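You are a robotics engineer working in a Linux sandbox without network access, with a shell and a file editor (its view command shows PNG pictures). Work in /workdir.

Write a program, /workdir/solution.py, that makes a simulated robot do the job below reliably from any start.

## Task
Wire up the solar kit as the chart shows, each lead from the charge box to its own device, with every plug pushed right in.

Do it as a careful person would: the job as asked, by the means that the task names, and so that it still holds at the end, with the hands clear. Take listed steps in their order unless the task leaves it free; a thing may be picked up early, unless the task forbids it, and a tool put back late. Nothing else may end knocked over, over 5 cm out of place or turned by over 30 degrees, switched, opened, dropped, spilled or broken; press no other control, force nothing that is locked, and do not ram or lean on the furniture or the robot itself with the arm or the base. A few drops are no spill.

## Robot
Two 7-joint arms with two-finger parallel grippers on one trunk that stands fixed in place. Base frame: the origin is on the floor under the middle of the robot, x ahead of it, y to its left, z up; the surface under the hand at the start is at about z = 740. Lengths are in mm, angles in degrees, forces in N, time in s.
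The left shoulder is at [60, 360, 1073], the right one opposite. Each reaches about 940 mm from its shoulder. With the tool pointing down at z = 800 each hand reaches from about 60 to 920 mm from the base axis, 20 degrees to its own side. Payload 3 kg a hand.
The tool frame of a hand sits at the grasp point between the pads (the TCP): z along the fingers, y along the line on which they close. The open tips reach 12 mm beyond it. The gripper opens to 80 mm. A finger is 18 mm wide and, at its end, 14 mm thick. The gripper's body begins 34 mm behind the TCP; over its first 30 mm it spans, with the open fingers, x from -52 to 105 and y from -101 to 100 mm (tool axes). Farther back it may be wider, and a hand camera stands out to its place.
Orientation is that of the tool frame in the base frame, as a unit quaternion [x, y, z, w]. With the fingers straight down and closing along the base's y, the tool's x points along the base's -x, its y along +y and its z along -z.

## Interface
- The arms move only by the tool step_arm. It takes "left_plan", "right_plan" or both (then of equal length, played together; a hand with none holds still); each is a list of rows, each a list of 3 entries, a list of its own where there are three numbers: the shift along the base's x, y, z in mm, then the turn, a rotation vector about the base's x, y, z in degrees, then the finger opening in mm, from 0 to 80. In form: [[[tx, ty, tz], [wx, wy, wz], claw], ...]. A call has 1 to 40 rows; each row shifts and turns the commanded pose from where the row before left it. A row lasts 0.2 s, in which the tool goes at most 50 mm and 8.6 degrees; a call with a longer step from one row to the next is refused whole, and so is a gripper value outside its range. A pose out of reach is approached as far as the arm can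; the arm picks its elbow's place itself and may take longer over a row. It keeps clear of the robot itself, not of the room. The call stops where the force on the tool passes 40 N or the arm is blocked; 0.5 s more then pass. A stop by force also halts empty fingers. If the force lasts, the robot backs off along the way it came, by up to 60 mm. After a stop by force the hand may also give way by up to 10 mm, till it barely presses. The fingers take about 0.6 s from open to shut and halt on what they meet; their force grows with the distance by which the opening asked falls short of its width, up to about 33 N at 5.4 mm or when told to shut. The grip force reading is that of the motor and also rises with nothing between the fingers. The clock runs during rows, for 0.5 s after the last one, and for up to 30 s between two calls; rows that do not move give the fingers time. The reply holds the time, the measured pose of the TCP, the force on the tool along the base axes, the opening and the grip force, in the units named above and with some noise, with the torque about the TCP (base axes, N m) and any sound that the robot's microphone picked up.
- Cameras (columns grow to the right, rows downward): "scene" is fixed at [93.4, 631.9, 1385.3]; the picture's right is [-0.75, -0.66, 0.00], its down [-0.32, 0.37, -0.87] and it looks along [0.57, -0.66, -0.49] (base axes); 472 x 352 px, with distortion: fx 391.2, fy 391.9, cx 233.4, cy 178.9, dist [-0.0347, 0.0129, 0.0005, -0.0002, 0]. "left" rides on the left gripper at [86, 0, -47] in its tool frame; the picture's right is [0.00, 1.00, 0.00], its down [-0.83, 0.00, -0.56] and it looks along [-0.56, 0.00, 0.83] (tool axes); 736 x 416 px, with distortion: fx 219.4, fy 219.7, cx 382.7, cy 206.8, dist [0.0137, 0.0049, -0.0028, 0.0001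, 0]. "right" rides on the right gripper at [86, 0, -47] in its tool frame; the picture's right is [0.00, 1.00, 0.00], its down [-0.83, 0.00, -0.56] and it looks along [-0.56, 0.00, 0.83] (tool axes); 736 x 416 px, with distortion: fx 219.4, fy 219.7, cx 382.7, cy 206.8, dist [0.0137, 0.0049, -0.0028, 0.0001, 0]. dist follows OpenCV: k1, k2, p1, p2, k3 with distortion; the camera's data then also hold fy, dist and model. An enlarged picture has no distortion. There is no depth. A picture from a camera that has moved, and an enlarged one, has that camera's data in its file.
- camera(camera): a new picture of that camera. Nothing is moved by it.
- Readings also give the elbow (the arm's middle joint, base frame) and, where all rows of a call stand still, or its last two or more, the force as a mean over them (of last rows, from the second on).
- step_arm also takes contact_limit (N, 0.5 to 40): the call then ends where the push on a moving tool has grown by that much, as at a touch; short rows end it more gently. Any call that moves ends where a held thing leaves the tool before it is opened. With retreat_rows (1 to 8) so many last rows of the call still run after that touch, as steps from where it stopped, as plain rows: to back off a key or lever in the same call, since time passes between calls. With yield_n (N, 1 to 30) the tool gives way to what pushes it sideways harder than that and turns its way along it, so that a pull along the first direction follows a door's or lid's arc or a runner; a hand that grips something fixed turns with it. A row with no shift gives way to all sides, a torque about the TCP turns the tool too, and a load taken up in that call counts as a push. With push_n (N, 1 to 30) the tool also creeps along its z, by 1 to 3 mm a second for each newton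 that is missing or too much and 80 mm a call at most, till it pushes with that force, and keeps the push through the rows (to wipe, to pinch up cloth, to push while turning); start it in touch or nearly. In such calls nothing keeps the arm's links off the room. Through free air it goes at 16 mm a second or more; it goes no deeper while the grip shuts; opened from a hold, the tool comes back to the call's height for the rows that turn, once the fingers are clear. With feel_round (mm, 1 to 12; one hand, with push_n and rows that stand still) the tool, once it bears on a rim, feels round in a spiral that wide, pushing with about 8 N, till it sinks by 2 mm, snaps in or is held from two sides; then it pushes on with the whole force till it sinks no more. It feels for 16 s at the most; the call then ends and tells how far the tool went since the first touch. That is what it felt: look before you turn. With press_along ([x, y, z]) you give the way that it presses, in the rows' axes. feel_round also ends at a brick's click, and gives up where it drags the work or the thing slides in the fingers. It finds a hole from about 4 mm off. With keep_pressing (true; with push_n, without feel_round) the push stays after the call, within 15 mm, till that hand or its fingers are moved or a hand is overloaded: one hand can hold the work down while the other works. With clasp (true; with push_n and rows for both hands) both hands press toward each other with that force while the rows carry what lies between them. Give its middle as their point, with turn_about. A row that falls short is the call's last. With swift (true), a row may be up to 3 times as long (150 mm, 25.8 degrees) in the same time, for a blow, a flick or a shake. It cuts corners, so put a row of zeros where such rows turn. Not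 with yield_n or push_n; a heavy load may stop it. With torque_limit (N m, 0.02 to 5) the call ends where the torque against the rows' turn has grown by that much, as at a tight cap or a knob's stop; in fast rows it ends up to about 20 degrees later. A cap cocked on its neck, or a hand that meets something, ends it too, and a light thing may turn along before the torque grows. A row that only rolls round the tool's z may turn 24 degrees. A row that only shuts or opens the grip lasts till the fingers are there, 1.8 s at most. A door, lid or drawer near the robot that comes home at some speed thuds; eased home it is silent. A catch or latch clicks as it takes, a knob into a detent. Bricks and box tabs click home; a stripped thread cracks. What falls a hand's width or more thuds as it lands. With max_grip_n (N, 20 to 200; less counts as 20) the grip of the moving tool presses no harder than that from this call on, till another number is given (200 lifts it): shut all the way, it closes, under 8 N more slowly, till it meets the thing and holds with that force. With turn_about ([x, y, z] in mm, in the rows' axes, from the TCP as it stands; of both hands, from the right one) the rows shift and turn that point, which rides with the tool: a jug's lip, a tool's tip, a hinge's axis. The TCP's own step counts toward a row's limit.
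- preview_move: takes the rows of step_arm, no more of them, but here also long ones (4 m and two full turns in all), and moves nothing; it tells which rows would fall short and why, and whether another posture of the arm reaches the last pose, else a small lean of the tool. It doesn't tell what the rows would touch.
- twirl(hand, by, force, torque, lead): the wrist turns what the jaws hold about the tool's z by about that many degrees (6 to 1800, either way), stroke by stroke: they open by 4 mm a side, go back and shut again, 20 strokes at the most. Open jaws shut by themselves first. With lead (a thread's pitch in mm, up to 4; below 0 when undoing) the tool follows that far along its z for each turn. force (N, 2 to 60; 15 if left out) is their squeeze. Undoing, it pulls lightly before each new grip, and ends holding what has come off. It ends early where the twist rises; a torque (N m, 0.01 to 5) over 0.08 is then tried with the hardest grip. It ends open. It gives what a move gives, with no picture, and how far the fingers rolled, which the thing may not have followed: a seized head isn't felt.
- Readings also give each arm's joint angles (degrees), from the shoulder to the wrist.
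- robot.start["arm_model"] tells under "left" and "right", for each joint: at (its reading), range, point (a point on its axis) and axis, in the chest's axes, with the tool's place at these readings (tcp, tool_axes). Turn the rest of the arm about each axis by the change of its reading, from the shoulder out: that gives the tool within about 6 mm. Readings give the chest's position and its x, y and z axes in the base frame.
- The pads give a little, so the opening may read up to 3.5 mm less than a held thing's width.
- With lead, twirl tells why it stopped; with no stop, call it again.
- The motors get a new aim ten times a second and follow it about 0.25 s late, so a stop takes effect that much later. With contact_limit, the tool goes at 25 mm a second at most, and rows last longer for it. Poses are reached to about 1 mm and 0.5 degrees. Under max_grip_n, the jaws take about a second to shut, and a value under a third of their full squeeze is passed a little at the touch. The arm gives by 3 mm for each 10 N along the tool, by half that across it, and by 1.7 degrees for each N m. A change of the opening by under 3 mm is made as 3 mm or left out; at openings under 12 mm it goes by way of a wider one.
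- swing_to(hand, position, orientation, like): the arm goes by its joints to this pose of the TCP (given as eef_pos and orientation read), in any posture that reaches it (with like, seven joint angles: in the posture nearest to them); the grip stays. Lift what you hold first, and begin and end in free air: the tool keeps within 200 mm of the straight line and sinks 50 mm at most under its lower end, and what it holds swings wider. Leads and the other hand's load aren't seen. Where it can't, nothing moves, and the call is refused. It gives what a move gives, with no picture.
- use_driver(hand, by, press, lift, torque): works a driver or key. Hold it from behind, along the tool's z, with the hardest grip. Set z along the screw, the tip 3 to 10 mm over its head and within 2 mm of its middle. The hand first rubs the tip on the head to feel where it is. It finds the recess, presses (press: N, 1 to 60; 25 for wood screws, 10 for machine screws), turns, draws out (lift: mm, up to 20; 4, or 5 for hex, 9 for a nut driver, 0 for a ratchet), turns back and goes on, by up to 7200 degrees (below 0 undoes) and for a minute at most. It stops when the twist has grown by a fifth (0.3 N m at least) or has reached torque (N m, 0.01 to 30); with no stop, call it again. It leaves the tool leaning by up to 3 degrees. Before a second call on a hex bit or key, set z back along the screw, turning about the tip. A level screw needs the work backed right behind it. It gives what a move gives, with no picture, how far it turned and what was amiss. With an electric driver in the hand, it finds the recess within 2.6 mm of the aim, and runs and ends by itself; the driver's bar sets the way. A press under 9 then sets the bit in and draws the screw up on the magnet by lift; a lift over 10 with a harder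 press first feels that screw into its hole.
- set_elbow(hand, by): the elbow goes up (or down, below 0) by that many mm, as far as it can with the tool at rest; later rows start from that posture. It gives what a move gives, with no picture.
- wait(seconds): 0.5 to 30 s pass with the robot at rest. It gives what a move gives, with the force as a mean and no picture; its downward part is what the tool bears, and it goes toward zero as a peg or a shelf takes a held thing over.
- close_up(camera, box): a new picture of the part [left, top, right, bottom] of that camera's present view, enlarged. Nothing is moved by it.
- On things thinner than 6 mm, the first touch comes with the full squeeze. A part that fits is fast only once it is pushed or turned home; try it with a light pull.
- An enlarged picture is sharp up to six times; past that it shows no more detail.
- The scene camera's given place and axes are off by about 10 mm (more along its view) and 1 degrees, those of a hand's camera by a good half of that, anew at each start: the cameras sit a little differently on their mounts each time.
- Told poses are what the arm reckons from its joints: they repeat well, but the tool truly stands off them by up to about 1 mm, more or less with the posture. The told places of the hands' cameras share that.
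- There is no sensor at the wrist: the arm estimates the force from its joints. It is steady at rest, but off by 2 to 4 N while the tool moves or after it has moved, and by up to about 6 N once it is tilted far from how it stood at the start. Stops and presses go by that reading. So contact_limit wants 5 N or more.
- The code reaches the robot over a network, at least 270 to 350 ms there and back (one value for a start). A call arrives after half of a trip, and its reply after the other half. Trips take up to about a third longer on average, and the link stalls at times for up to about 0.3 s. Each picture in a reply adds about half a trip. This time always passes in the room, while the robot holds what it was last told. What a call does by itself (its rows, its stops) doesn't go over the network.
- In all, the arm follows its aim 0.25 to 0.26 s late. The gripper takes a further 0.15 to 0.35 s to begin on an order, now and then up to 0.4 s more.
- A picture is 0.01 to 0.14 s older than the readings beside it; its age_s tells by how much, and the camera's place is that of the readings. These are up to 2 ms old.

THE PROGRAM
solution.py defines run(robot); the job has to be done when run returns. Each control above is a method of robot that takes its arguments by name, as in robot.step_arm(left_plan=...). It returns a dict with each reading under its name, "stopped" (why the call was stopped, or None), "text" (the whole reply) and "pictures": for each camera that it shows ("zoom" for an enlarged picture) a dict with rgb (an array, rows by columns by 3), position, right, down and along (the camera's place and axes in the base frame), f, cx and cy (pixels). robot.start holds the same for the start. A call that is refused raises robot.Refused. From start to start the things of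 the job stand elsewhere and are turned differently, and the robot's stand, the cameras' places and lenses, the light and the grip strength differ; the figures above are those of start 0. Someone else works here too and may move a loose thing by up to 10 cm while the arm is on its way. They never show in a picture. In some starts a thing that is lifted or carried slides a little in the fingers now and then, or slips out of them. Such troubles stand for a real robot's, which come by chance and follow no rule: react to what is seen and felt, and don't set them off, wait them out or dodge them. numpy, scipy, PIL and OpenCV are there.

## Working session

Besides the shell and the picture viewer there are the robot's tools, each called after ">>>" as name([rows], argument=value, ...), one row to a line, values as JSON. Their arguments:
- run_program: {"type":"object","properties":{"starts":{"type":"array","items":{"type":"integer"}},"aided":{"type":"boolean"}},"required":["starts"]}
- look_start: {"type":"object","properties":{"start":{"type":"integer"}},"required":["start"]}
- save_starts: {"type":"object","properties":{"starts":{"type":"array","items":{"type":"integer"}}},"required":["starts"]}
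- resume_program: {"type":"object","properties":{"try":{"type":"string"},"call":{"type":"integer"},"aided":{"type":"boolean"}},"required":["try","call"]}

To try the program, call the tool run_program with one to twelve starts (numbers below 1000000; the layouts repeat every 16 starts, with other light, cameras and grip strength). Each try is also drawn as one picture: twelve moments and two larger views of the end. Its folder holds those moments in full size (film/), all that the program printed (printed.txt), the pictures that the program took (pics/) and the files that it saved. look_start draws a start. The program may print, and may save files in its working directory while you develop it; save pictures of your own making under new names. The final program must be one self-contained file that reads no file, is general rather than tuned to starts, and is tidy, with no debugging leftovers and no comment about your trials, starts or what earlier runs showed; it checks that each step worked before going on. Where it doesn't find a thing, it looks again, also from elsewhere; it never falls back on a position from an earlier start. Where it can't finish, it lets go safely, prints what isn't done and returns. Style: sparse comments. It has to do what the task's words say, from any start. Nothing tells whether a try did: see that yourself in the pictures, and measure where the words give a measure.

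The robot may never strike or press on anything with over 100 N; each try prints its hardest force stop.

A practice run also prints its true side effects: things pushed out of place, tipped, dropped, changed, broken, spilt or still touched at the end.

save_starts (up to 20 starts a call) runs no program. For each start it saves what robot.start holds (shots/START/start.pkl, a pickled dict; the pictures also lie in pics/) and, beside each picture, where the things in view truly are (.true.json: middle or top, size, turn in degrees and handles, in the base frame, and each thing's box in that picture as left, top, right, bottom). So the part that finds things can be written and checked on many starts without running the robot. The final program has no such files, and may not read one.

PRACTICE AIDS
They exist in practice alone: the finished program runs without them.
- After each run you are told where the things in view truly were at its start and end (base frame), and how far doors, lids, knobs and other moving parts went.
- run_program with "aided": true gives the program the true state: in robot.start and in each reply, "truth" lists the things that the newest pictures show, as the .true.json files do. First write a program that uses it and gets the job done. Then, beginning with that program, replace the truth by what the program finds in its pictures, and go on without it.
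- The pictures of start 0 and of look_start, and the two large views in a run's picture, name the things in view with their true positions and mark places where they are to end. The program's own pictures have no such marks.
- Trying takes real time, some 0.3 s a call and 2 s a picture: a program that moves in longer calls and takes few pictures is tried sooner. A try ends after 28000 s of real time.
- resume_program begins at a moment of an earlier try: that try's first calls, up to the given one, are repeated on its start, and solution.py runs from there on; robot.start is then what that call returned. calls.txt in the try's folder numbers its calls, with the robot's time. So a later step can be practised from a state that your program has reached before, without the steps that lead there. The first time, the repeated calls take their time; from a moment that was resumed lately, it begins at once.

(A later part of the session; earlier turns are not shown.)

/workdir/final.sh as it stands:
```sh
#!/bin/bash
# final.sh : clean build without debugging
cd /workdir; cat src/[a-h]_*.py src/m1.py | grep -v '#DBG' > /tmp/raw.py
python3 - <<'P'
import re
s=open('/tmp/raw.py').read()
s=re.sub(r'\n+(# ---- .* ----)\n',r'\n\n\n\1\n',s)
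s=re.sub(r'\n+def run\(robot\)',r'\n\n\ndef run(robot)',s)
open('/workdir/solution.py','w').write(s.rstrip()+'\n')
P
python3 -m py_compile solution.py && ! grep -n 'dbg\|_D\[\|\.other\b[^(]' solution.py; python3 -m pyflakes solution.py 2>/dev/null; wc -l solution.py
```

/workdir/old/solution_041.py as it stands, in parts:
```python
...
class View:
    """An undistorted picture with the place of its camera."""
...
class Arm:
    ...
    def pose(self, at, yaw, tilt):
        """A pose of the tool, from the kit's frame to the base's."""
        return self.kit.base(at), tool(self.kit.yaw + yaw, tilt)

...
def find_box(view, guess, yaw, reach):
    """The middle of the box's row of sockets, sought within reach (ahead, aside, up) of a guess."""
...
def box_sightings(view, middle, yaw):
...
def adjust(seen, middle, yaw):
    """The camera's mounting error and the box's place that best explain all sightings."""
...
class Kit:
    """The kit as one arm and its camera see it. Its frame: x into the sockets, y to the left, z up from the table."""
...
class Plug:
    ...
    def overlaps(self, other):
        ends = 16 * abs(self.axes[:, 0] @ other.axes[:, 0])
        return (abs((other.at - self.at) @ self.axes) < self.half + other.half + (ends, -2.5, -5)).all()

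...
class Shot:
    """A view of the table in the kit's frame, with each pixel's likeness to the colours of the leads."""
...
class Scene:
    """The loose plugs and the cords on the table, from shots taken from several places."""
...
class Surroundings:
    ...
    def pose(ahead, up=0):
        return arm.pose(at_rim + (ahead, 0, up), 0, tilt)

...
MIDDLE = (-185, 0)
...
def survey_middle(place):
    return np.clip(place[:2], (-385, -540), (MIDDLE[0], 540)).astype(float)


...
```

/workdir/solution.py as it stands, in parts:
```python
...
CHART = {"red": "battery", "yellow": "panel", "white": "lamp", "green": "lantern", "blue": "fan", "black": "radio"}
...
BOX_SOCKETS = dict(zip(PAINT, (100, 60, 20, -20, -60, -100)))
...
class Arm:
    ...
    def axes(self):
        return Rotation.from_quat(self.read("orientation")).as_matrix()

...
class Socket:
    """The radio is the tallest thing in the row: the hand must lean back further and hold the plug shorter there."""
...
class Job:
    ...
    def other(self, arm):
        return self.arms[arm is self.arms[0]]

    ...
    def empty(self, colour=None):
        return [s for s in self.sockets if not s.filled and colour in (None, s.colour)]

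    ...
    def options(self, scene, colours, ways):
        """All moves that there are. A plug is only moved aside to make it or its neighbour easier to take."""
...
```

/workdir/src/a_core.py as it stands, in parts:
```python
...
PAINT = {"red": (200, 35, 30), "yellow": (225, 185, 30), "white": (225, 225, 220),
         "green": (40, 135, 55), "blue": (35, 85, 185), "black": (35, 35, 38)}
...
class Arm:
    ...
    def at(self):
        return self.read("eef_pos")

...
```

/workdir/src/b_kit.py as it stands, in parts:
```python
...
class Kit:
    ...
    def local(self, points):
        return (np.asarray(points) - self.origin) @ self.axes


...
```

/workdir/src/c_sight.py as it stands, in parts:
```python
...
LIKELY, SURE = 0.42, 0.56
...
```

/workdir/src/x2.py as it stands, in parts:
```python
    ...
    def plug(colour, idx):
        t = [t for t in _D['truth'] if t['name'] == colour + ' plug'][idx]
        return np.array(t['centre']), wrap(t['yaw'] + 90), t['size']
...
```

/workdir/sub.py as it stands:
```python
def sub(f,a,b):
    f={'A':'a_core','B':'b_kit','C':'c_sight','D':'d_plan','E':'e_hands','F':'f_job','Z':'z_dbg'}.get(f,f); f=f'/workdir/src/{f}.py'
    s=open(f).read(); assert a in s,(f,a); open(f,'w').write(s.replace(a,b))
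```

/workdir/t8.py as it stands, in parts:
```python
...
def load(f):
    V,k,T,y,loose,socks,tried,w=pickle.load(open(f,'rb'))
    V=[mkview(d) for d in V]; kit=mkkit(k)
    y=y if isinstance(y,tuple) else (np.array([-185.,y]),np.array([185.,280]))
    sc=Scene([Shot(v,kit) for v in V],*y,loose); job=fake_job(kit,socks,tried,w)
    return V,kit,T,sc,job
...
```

View /workdir/v/final_044.png

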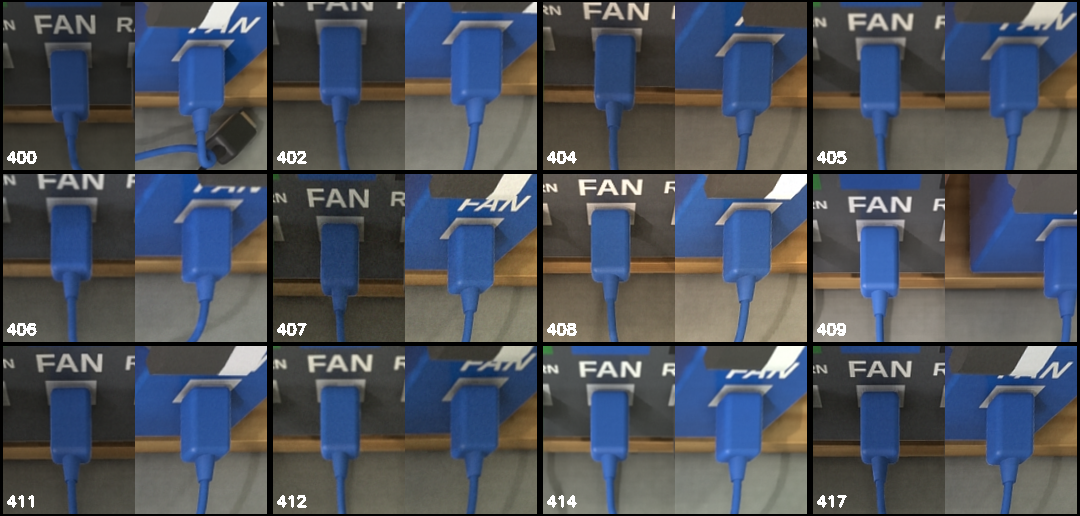

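View /workdir/v/end044/400.png

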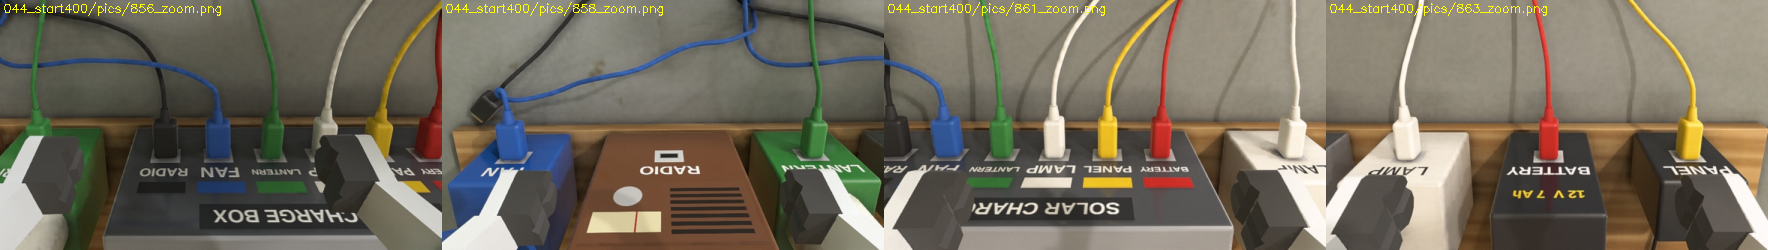

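```bash
cd /workdir && cat t41.py; cat runs/044_start400/printed.txt; grep -v -E 'step_arm|close_up|preview_move|set_elbow' runs/044_start400/calls.txt | head; grep -i -E 'stop|force' runs/044_start400/calls.txt | head
```

```text
# top views from a CLEAN run's zoom pictures: t41.py RUN n n n
import glob, json, sys, cv2, numpy as np
d='runs/'+sys.argv[1]; tiles=[]
n=int(d.split('start')[1])%16; face=720 if n in (3,8,9,10) else 770
for i in sys.argv[2:]:
    f=f'{d}/pics/{int(i):03d}_zoom.png'; j=json.load(open(f[:-4]+'.json')); im=cv2.imread(f)
    A=np.array([j['right'],j['down'],j['along']]); s=.62; y0=round(j['position'][1]/50)*50
    ys=np.arange(y0+400,y0-400,-1/s); xs=np.arange(face+30,face-510,-1/s)
    P=np.stack(np.meshgrid(xs,ys,[744.],indexing='ij'),-1)[:,:,0]; q=(P-j['position'])@A.T
    uv=(q[...,:2]/np.maximum(q[...,2:],1)*j['f']+(j['cx'],j['cy'])).astype(np.float32)
    t=cv2.remap(im,uv,None,cv2.INTER_AREA); cv2.putText(t,f'{i} y{y0}',(3,t.shape[0]-6),0,.5,(255,255,255),2); tiles.append(t)
while len(tiles)%3: tiles.append(tiles[0]*0)
cv2.imwrite('v/tops.png',np.vstack([np.hstack(tiles[i:i+3]) for i in range(0,len(tiles),3)]))
could not plug in the blue lead this time: the left hand did not find the plug's tip
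not done: black lead to the radio
589 1623.3 s swing_to
```

```bash
cd /workdir && python3 - <<'E'
import glob, json
d='runs/044_start400'
calls=[l.split() for l in open(d+'/calls.txt')]
cu=[c for c in calls if c[3]=='close_up']
fs=sorted(glob.glob(d+'/pics/*_zoom.png'),key=lambda f:int(f.split('/')[-1].split('_')[0]))
print(len(cu),len(fs))
out=[]
prev=0
for c,f in zip(cu,fs):
    j=json.load(open(f[:-4]+'.json'))
    t=float(c[1])
    if t-prev>6: out.append(f"pic{f.split('/')[-1].split('_')[0]} c{c[0]} t{t:.0f} [{j['position'][0]:.0f},{j['position'][1]:.0f}]")
    prev=t
print('; '.join(out))
E
```

```text
193 193
pic004 c3 t6 [512,64]; pic032 c26 t42 [511,64]; pic087 c68 t138 [594,-48]; pic113 c88 t202 [590,188]; pic137 c108 t265 [593,-47]; pic159 c127 t308 [590,188]; pic183 c148 t373 [594,-47]; pic197 c161 t401 [593,-49]; pic220 c181 t465 [590,189]; pic234 c194 t495 [590,189]; pic255 c213 t552 [439,153]; pic261 c219 t566 [587,725]; pic294 c249 t669 [514,244]; pic317 c270 t725 [502,693]; pic338 c290 t782 [441,215]; pic361 c312 t842 [587,-586]; pic368 c318 t855 [527,-87]; pic389 c338 t907 [593,-48]; pic403 c352 t935 [591,488]; pic418 c366 t963 [404,435]; pic425 c373 t975 [405,-293]; pic433 c380 t989 [588,726]; pic440 c387 t1001 [589,-590]; pic448 c395 t1017 [404,693]; pic455 c402 t1029 [404,-551]; pic509 c452 t1226 [557,-148]; pic563 c504 t1379 [592,-40]; pic609 c549 t1506 [436,692]; pic630 c569 t1561 [389,239]; pic653 c591 t1625 [436,-551]; pic674 c611 t1688 [391,-89]; pic694 c631 t1742 [614,-3]; pic700 c637 t1754 [640,129]; pic705 c642 t1764 [592,-49]; pic720 c656 t1788 [591,489]; pic734 c670 t1814 [406,433]; pic741 c677 t1825 [406,-293]; pic748 c684 t1836 [589,725]; pic762 c698 t1859 [404,693]; pic781 c716 t1892 [640,128]; pic786 c721 t1903 [592,-48]; pic800 c735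 t1929 [590,488]; pic807 c742 t1941 [590,-351]; pic814 c749 t1955 [404,433]; pic822 c756 t1967 [405,-292]; pic829 c763 t1980 [588,726]; pic843 c777 t2005 [406,693]; pic861 c795 t2034 [639,127]
```

```bash
cd /workdir && python3 t41.py 044_start400 255 294 338 361 368 389 403 410 425 440 455 462 2>&1 | tail -2; ls runs/044_start400/pics/*zoom.png | sed 's/.*\///;s/_zoom.png//' | awk '$1>330 && $1<700' | tr '\n' ' '
```

```text
                                                     ~~~~^^^^^^^^^^^^^^^^
FileNotFoundError: [Errno 2] No such file or directory: 'runs/044_start400/pics/410_zoom.json'
338 340 342 361 364 366 368 370 372 389 391 393 395 397 399 403 406 408 411 413 415 418 420 422 425 427 429 433 435 437 440 442 444 448 450 452 455 457 459 461 464 466 509 511 513 563 565 567 609 611 613 630 632 634 653 655 657 674 676 678 694 696 
```

```bash
cd /workdir && python3 t41.py 044_start400 87 137 159 183 197 220 234 255 294 338 361 368
```

```text
(no output)
```

View /workdir/v/tops.png

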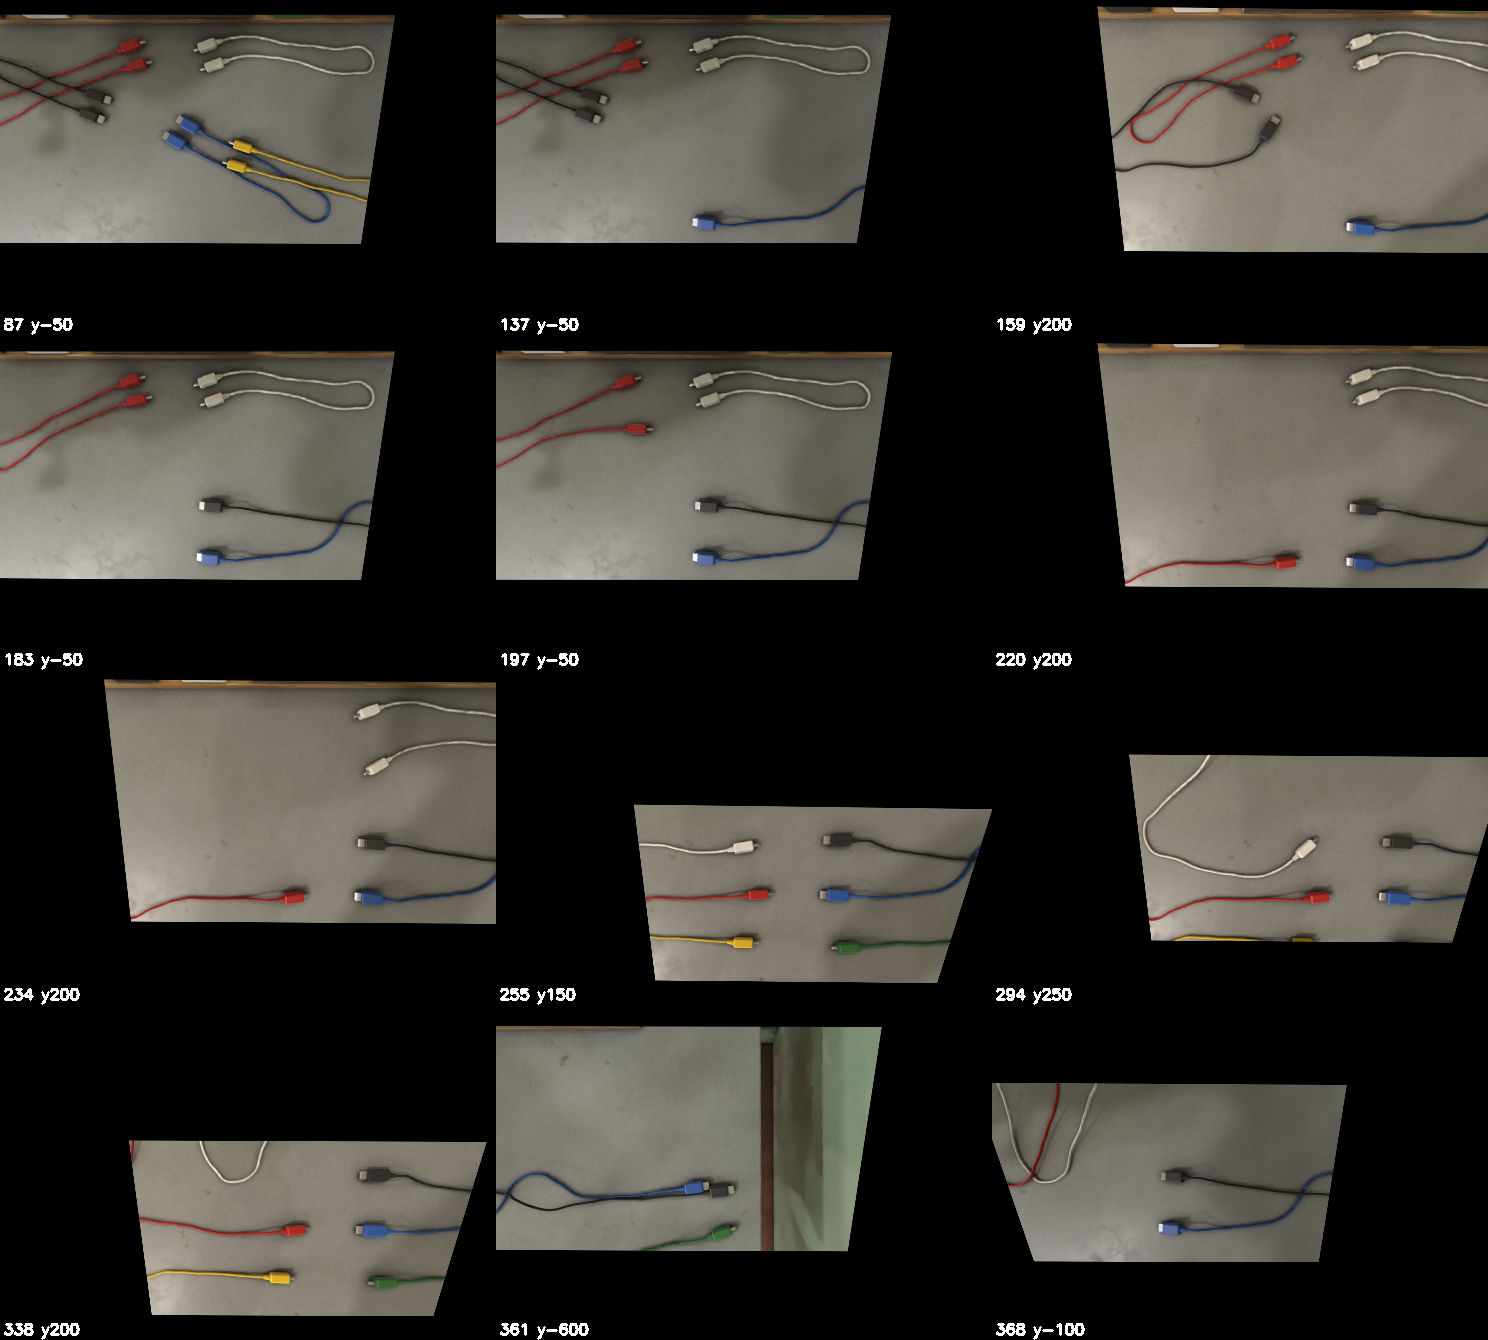

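```bash
cd /workdir && python3 t41.py 044_start400 389 397 411 440 461 509 653 674 807 && python3 - <<'E'
import cv2
im=cv2.imread('/workdir/v/tops.png'); print(im.shape)
E
```

```text
(1005, 1488, 3)
```

View /workdir/v/tops.png

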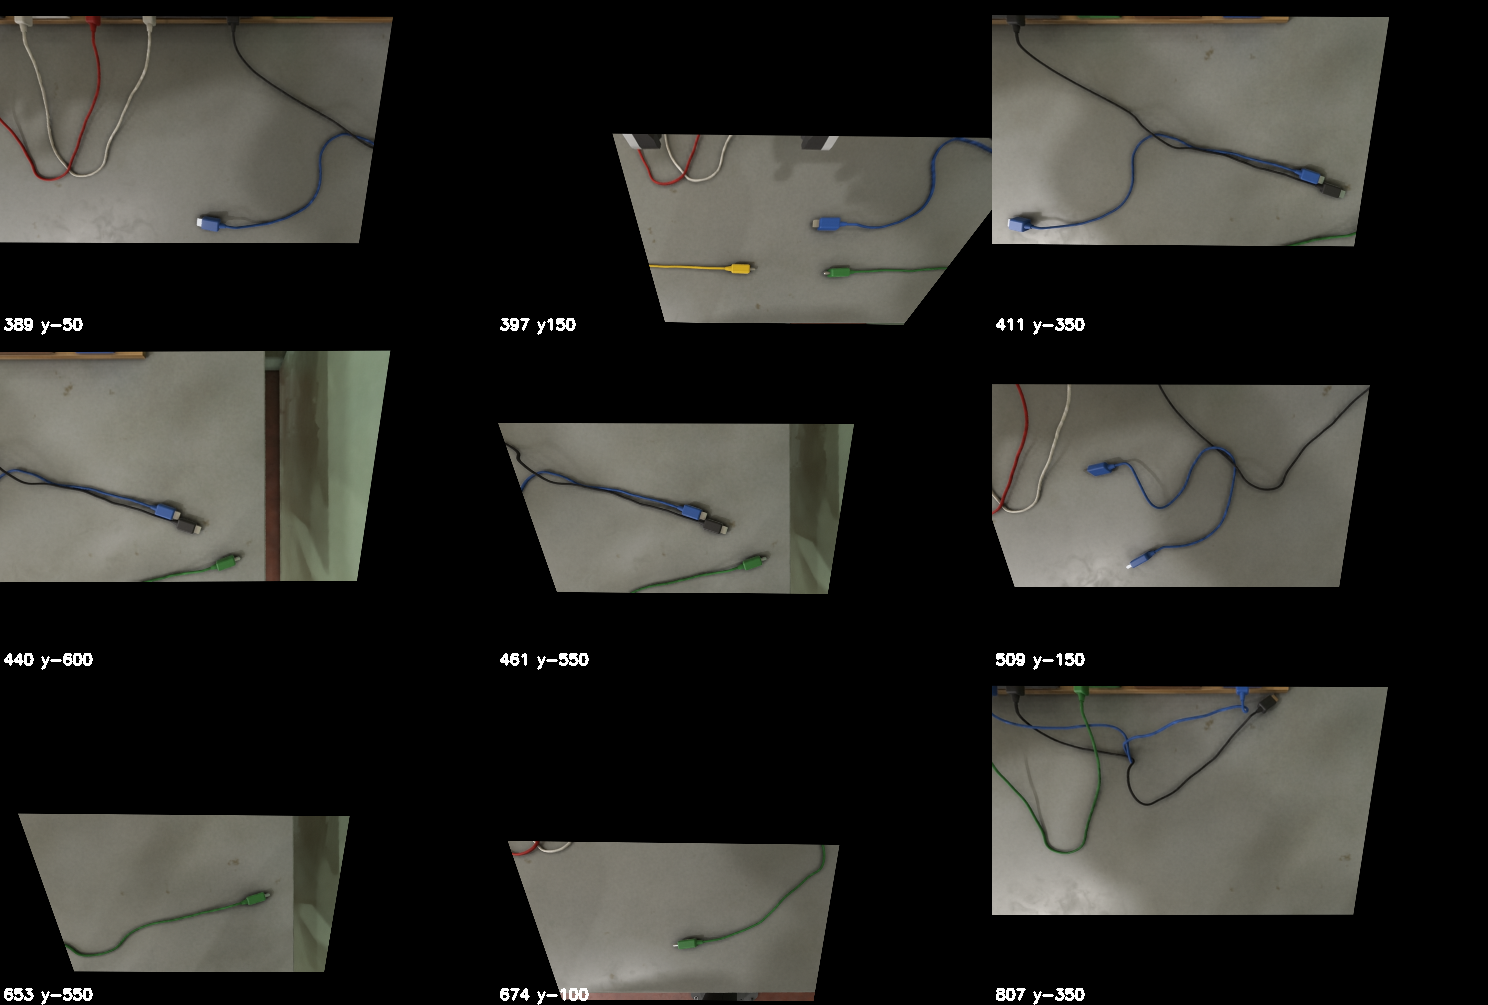

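```bash
cd /workdir; cat > t50.py <<'E'
# offline scenes from a CLEAN run's zoom pictures
import glob, json, sys, cv2, numpy as np, types, importlib.util, os
spec=importlib.util.spec_from_file_location('S',os.environ.get('SOL','old/solution_041.py')); S=importlib.util.module_from_spec(spec); sys.modules['S']=S; spec.loader.exec_module(S)
from S import *
def pic(d,n):
    f=f'{d}/pics/{n:03d}_zoom.png'; j=json.load(open(f[:-4]+'.json')); j['rgb']=cv2.imread(f)[...,::-1].copy(); return j
def nums(d): return sorted(int(f.split('/')[-1].split('_')[0]) for f in glob.glob(d+'/pics/*_zoom.png'))
def calib(d,ns,middle):
    seen,yaw,err=[],0.0,np.zeros(6)
    for n in ns:
        v=View(pic(d,n),err); found=find_box(v,middle,yaw,(28,25,25) if seen else (60,60,45))
        s=[] if found is None else box_sightings(v,found,yaw)
        if len(s)>=3: seen.append((v,s)); err,middle,yaw,e=adjust(seen,found,yaw)
    return err,Kit(middle,yaw)
def scene(d,ns,err,kit,place,loose):
    middle=survey_middle(np.array(place,float)); scale=np.interp(middle[0],(-275,MIDDLE[0]),(0.7,1.0))
    return Scene([Shot(View(pic(d,n),err),kit) for n in ns],middle,np.array([185,280])*scale,loose)
if __name__=='__main__':
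    d='runs/044_start400'; N=nums(d)
    err,kit=calib(d,N[:8],np.array([770.,70,792])); print(err.round(2),kit.middle.round(1),kit.yaw)
    loose=dict(red=0,white=0,yellow=2,green=2,blue=2,black=1)
    orig=Scene.either_way
    def ew(self,g,k,l):
        p=orig(self,g,k,l)
        if p.colour=='black': print('   guess',g.pose.round(),'->',p.pose.round(1),round(p.score,2),[o.colour for o in self.plugs if o.overlaps(p)])
        return p
    Scene.either_way=ew
    for ns,pl in (((361,364,366),(-190,-635)),((411,413,415),(-185,-300)),((440,442,444),(-185,-540)),((455,457,459),(-370,-540)),((461,464,466),(-265,-635)),((807,809,811),(-185,-300))):
        ns=[n for n in N if n>=ns[0]][:3]
        print(ns); sc=scene(d,ns,err,kit,pl,loose)
        for p in sc.plugs: print('  ',p.colour,p.pose.round(1),round(p.score,2))
E
python3 t50.py
```

```text
[-0.31 -0.79 -9.02 -0.08 -0.11  0.27] [770.2  70.6 791.2] -0.2146332377814559
[361, 364, 366]
   guess [-272. -628.   14.   90.    0.    0.] -> [-271.9 -629.9    7.5  -83.1    4.8    3.1] 0.77 ['blue']
   guess [-282. -558.    8.   90.    0.    0.] -> [-273.7 -554.3    5.1  -81.4   -1.8   -1.2] 0.33 ['blue']
   guess [-260. -628.    8.   90.    0.    0.] -> [-271.7 -629.8    7.5  -83.5    5.9    4.1] 0.77 ['blue']
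   green [-3.390e+02 -6.346e+02  7.900e+00  2.879e+02  1.400e+00  1.000e-01] 0.83
   blue [-2.663e+02 -5.889e+02  6.800e+00  2.772e+02 -3.000e-01  6.400e+00] 0.81
[411, 413, 415]
   guess [-279. -566.   14.   75.    0.    0.] -> [-278.8 -568.4    6.9 -108.2    1.4   -4.9] 0.7 ['blue']
   guess [-255. -494.    8.   75.    0.    0.] -> [-250.3 -498.4    5.6 -102.6    0.6    0.5] 0.35 ['blue']
   guess [-249. -474.    8.   75.    0.    0.] -> [-249.3 -487.1    9.6 -100.    -1.5    6.8] 0.38 []
   blue [-256.1 -534.5    6.7  251.    -2.9    0.6] 0.79
   blue [-3.338e+02 -6.180e+01  7.300e+00  8.710e+01  6.300e+00  3.000e-01] 0.59
[440, 442, 444]
   guess [-277. -570.   14.   75.    0.    0.] -> [-2.787e+02 -5.697e+02  6.500e+00 -1.084e+02  1.000e-01  4.800e+00] 0.72 ['blue']
   guess [-255. -498.    8.   75.    0.    0.] -> [-249.5 -499.9    6.8 -103.3   -2.5    1.3] 0.38 ['blue']
   guess [-247. -476.    8.   75.    0.    0.] -> [-249.  -492.5    8.7 -100.3   -0.     0.6] 0.38 ['blue']
   green [-339.  -634.4    8.4  287.     2.8    0.8] 0.8
   blue [-256.  -534.5    6.7  251.1   -2.2   -2.3] 0.77
[455, 457, 459]
   guess [-277. -571.    8.   75.    0.    0.] -> [-278.4 -569.4    5.6 -108.6    1.6   -5.3] 0.68 ['blue']
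   guess [-257. -499.    8.   75.    0.    0.] -> [-266.  -501.9    9.6   86.3    0.6    3.1] 0.34 []
   guess [-251. -479.    8.   75.    0.    0.] -> [-2.537e+02 -4.706e+02  9.400e+00  7.960e+01 -1.600e+00  2.000e-01] 0.35 []
   green [-338.7 -634.2    8.4  287.1    5.2    3.8] 0.8
   blue [-255.9 -534.1    6.6  252.6    0.    -5.4] 0.78
[461, 464, 466]
   guess [-278. -569.   14.   75.    0.    0.] -> [-278.4 -568.8    7.1 -108.1    4.8   -3.1] 0.73 ['blue']
   guess [-256. -499.    8.   75.    0.    0.] -> [-2.527e+02 -4.979e+02  8.800e+00 -1.029e+02  1.000e+00  3.000e-01] 0.39 ['blue']
   guess [-248. -477.    8.   75.    0.    0.] -> [-251.1 -493.4    9.3 -101.3    0.6    3.1] 0.37 ['blue']
   green [-338.9 -634.3    8.1  286.4    3.7   -1. ] 0.81
   blue [-255.7 -534.5    6.8  251.7   -1.6    3.2] 0.81
[807, 809, 811]
   guess [ -33. -460.    8.   90.    0.    0.] -> [ -47.2 -444.1   14.5  -50.7   10.8    1.2] 0.41 []
   guess [-167. -310.    8.  120.    0.    0.] -> [-179.8 -293.4   12.   121.4   -8.8   -7.6] 0.25 []
```

```bash
cd /workdir; nproc; cat > t51.py <<'E'
# all scenes of a clean run: fits that the overlap test rejects
from t50 import *
from multiprocessing import Pool
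cv2.setNumThreads(1)
def one(d):
    N=nums(d); n=int(d.split('start')[1])%16; face=720 if n in (3,8,9,10) else 770
    P={k:np.array(json.load(open(f'{d}/pics/{k:03d}_zoom.json'))['position']) for k in N}
    y0=P[N[0]][1]
    cal={-1:calib(d,N[:8],np.array([face,y0,792.])),1:calib(d,N[11:19],np.array([face,y0,792.]))}
    out=[]; orig=Scene.distinct; log={}
    def distinct(self,fits):
        kept=orig(self,fits)
        for f in fits:
            if f.score>LIKELY and f not in kept:
                hit=[o for o in self.plugs if o.overlaps(f)]
                if hit: log[id(f)]=(f,hit[0])
        return kept
    Scene.distinct=distinct
    i=22; count=0
    while i+2<len(N):
        a,b,c=(P[k] for k in N[i:i+3])
        s=(a[2]-740)/340; side=np.sign(a[1]-b[1])
        if not(abs(abs(a[1]-b[1])-260*s)<60 and abs(b[2]-740-330*s)<25 and abs(c[2]-740-320*s)<25 and c[0]<a[0]-60): i+=1; continue
        err,kit=cal[int(side)]; e=kit.local(b); place=(e[0]+95*s,e[1]+140*s*side)
        log.clear(); scene(d,N[i:i+3],err,kit,place,{c:2 for c in PAINT}); count+=1
        for f,o in log.values():
            q=(f.at-o.at)@o.axes
            out.append(f"{d[5:]} {N[i]} {f.colour} {f.score:.2f} vs {o.colour} {o.score:.2f} q={np.abs(q).round()} at={f.at.round()}")
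        i+=3
    Scene.distinct=orig
    return count,out
if __name__=='__main__':
    with Pool(4) as p:
        tot=0
        for count,out in p.imap(one,sorted(glob.glob('runs/'+sys.argv[1]))):
            tot+=count
            for l in out: print(l,flush=True)
        print(tot,'scenes')
E
OMP_NUM_THREADS=1 OPENBLAS_NUM_THREADS=1 timeout 570 python3 t51.py '044_*' 2>&1 | tail -70
```

```text
2
044_start400 361 black 0.77 vs blue 0.80 q=[40. 11.  0.] at=[-272. -630.    7.]
044_start400 361 black 0.77 vs blue 0.80 q=[40. 11.  0.] at=[-271. -630.    7.]
044_start400 411 black 0.70 vs blue 0.80 q=[40. 10.  1.] at=[-279. -569.    7.]
044_start400 440 black 0.72 vs blue 0.78 q=[41.  9.  2.] at=[-279. -570.    7.]
044_start400 440 black 0.72 vs blue 0.78 q=[41.  9.  2.] at=[-278. -570.    7.]
044_start400 455 black 0.68 vs blue 0.79 q=[40. 11.  2.] at=[-278. -570.    5.]
044_start400 455 black 0.68 vs blue 0.79 q=[41. 10.  2.] at=[-278. -570.    5.]
044_start400 461 black 0.73 vs blue 0.79 q=[40. 11.  1.] at=[-278. -569.    8.]
044_start412 111 blue 0.47 vs white 0.71 q=[35.  8.  6.] at=[-168.  -24.    6.]
044_start412 134 blue 0.49 vs white 0.71 q=[34.  9.  5.] at=[-168.  -26.    6.]
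044_start412 175 blue 0.72 vs yellow 0.74 q=[35. 13.  4.] at=[-165.  -15.   14.]
044_start412 214 blue 0.68 vs yellow 0.73 q=[36. 13.  2.] at=[-166.  -15.   11.]
044_start412 214 black 0.44 vs white 0.53 q=[2. 2. 2.] at=[-332.   58.   10.]
044_start412 238 blue 0.69 vs yellow 0.74 q=[36. 13.  3.] at=[-165.  -14.   14.]
044_start412 268 black 0.42 vs blue 0.80 q=[ 3. 12.  1.] at=[-198.    2.    7.]
044_start414 215 black 0.43 vs blue 0.67 q=[0. 1. 5.] at=[-335.  -74.   11.]
044_start417 235 black 0.47 vs green 0.47 q=[14.  7.  2.] at=[-336.  -63.   10.]
324 scenes
```

```bash
cd /workdir && cmp solution.py old/solution_041.py && echo "final in place"; python3 t41.py 044_start412 111 175 238 && python3 - <<'E'
import cv2, numpy as np
im=cv2.imread('/workdir/v/tops.png'); w=im.shape[1]//3
cv2.imwrite('/workdir/v/m.png',np.hstack([cv2.resize(im[40:220,i*w+130:i*w+370],None,fx=1.6,fy=1.6,interpolation=cv2.INTER_CUBIC) for i in range(3)]))
E
cat sub.py; grep -n "overlaps" src/[a-h]_*.py
```

```text
final in place
def sub(f,a,b):
    f={'A':'a_core','B':'b_kit','C':'c_sight','D':'d_plan','E':'e_hands','F':'f_job','Z':'z_dbg'}.get(f,f); f=f'/workdir/src/{f}.py'
    s=open(f).read(); assert a in s,(f,a); open(f,'w').write(s.replace(a,b))
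src/c_sight.py:21:    def overlaps(self, other):
src/c_sight.py:242:            if fit.score > LIKELY and not any(plug.overlaps(fit) for plug in self.plugs + plugs):
```

View /workdir/v/m.png

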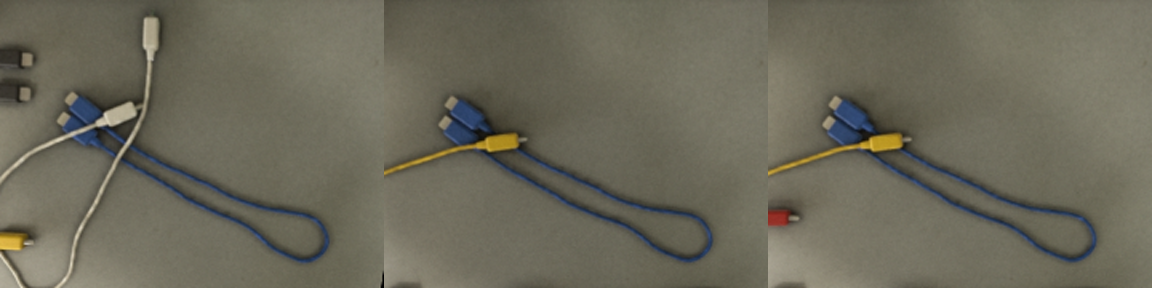

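```bash
cd /workdir && sed -n 19,25p src/c_sight.py && python3 - <<'E'
from sub import sub
sub('C','''        ends = 16 * abs(self.axes[:, 0] @ other.axes[:, 0])
''','''        """Whether the other is a false fit on this plug. A sure one of another colour may lie right at its ends."""
        ends = 16 * abs(self.axes[:, 0] @ other.axes[:, 0]) * (other.colour == self.colour or other.score < SURE)
''')
E
./final.sh; diff old/solution_041.py solution.py
cat > t52.py <<'E'
from t50 import *
d='runs/044_start400'; N=nums(d)
err,kit=calib(d,N[:8],np.array([770.,70,792]))
errl,kitl=calib(d,N[11:19],np.array([770.,70,792]))
loose=dict(red=0,white=0,yellow=2,green=2,blue=2,black=1)
def arm(name,kit):
    a=Arm.__new__(Arm); a.name=name; a.side=1 if name=='left' else -1; a.kit=kit; a.shoulder=np.array([60,360*a.side,1073.]); return a
job=Job.__new__(Job); job.arms=[arm('left',kitl),arm('right',kit)]; job.working=job.arms[1]; job.tried=[]; job.moves=Counter(); job.detours=Counter()
dev=dict(red=305,yellow=410,white=200,green=-195,black=-305,blue=-410)
job.sockets=[s for c,y in BOX_SOCKETS.items() for s in (Socket(c,'charge box',np.array([0,y,52.])),Socket(c,CHART[c],np.array([0,dev[c],52.])))]
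for s in job.sockets: s.filled=s.colour in('red','white')
for n0,pl in ((361,(-190,-635)),(440,(-185,-540))):
    if n0>400: [s for s in job.sockets if s.colour=='black'][0].filled=True
    loose['black']=len(job.empty('black'))
    sc=scene(d,[n for n in N if n>=n0][:3],err,kit,pl,loose)
    print(n0,[(p.colour,p.at.round().tolist(),round(p.score,2)) for p in sc.plugs])
    for m,_ in sorted(job.options(sc,['black'],job.ways_to_plug_in),key=lambda o:o[0].cost)[:5]:
        print('   ',m.kind,m.plug.colour,m.arm.name,round(m.cost,1),m.behind,m.twist)
E
SOL=solution.py python3 t52.py
```

```text
        self.raised, self.sag = trust * (self.at[2] - self.half[2]), trust * self.pose[4]

    def overlaps(self, other):
        ends = 16 * abs(self.axes[:, 0] @ other.axes[:, 0])
        return (abs((other.at - self.at) @ self.axes) < self.half + other.half + (ends, -2.5, -5)).all()

    def outline(self, eye, rays):
1437 solution.py
414c414,415
<         ends = 16 * abs(self.axes[:, 0] @ other.axes[:, 0])
---
>         """Whether the other is a false fit on this plug. A sure one of another colour may lie right at its ends."""
>         ends = 16 * abs(self.axes[:, 0] @ other.axes[:, 0]) * (other.colour == self.colour or other.score < SURE)
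361 [('green', [-339.0, -635.0, 8.0], np.float64(0.83)), ('blue', [-266.0, -589.0, 7.0], np.float64(0.81)), ('black', [-272.0, -630.0, 8.0], np.float64(0.77))]
    lay aside black right 4.8 -8 0
    lay aside black right 5.0 0 0
    lay aside black right 5.1 -8 180
    lay aside black right 5.3 0 0
    lay aside black right 5.6 0 180
440 [('green', [-339.0, -634.0, 8.0], np.float64(0.8)), ('blue', [-256.0, -534.0, 7.0], np.float64(0.77)), ('black', [-279.0, -570.0, 7.0], np.float64(0.72))]
    lay aside black right 4.8 0 0
    lay aside black right 5.1 0 180
    lay aside black right 5.1 -8 0
    lay aside black right 5.4 -8 180
    lay aside black right 6.9 -8 0
```

```bash
cd /workdir && cp solution.py old/solution_045.py && rm -rf old/src_045 && cp -r src old/src_045; ls runs | grep -E 'start(416|432|428|419|424|425|426|429|431|433)$'
```

```text
(no output)
```

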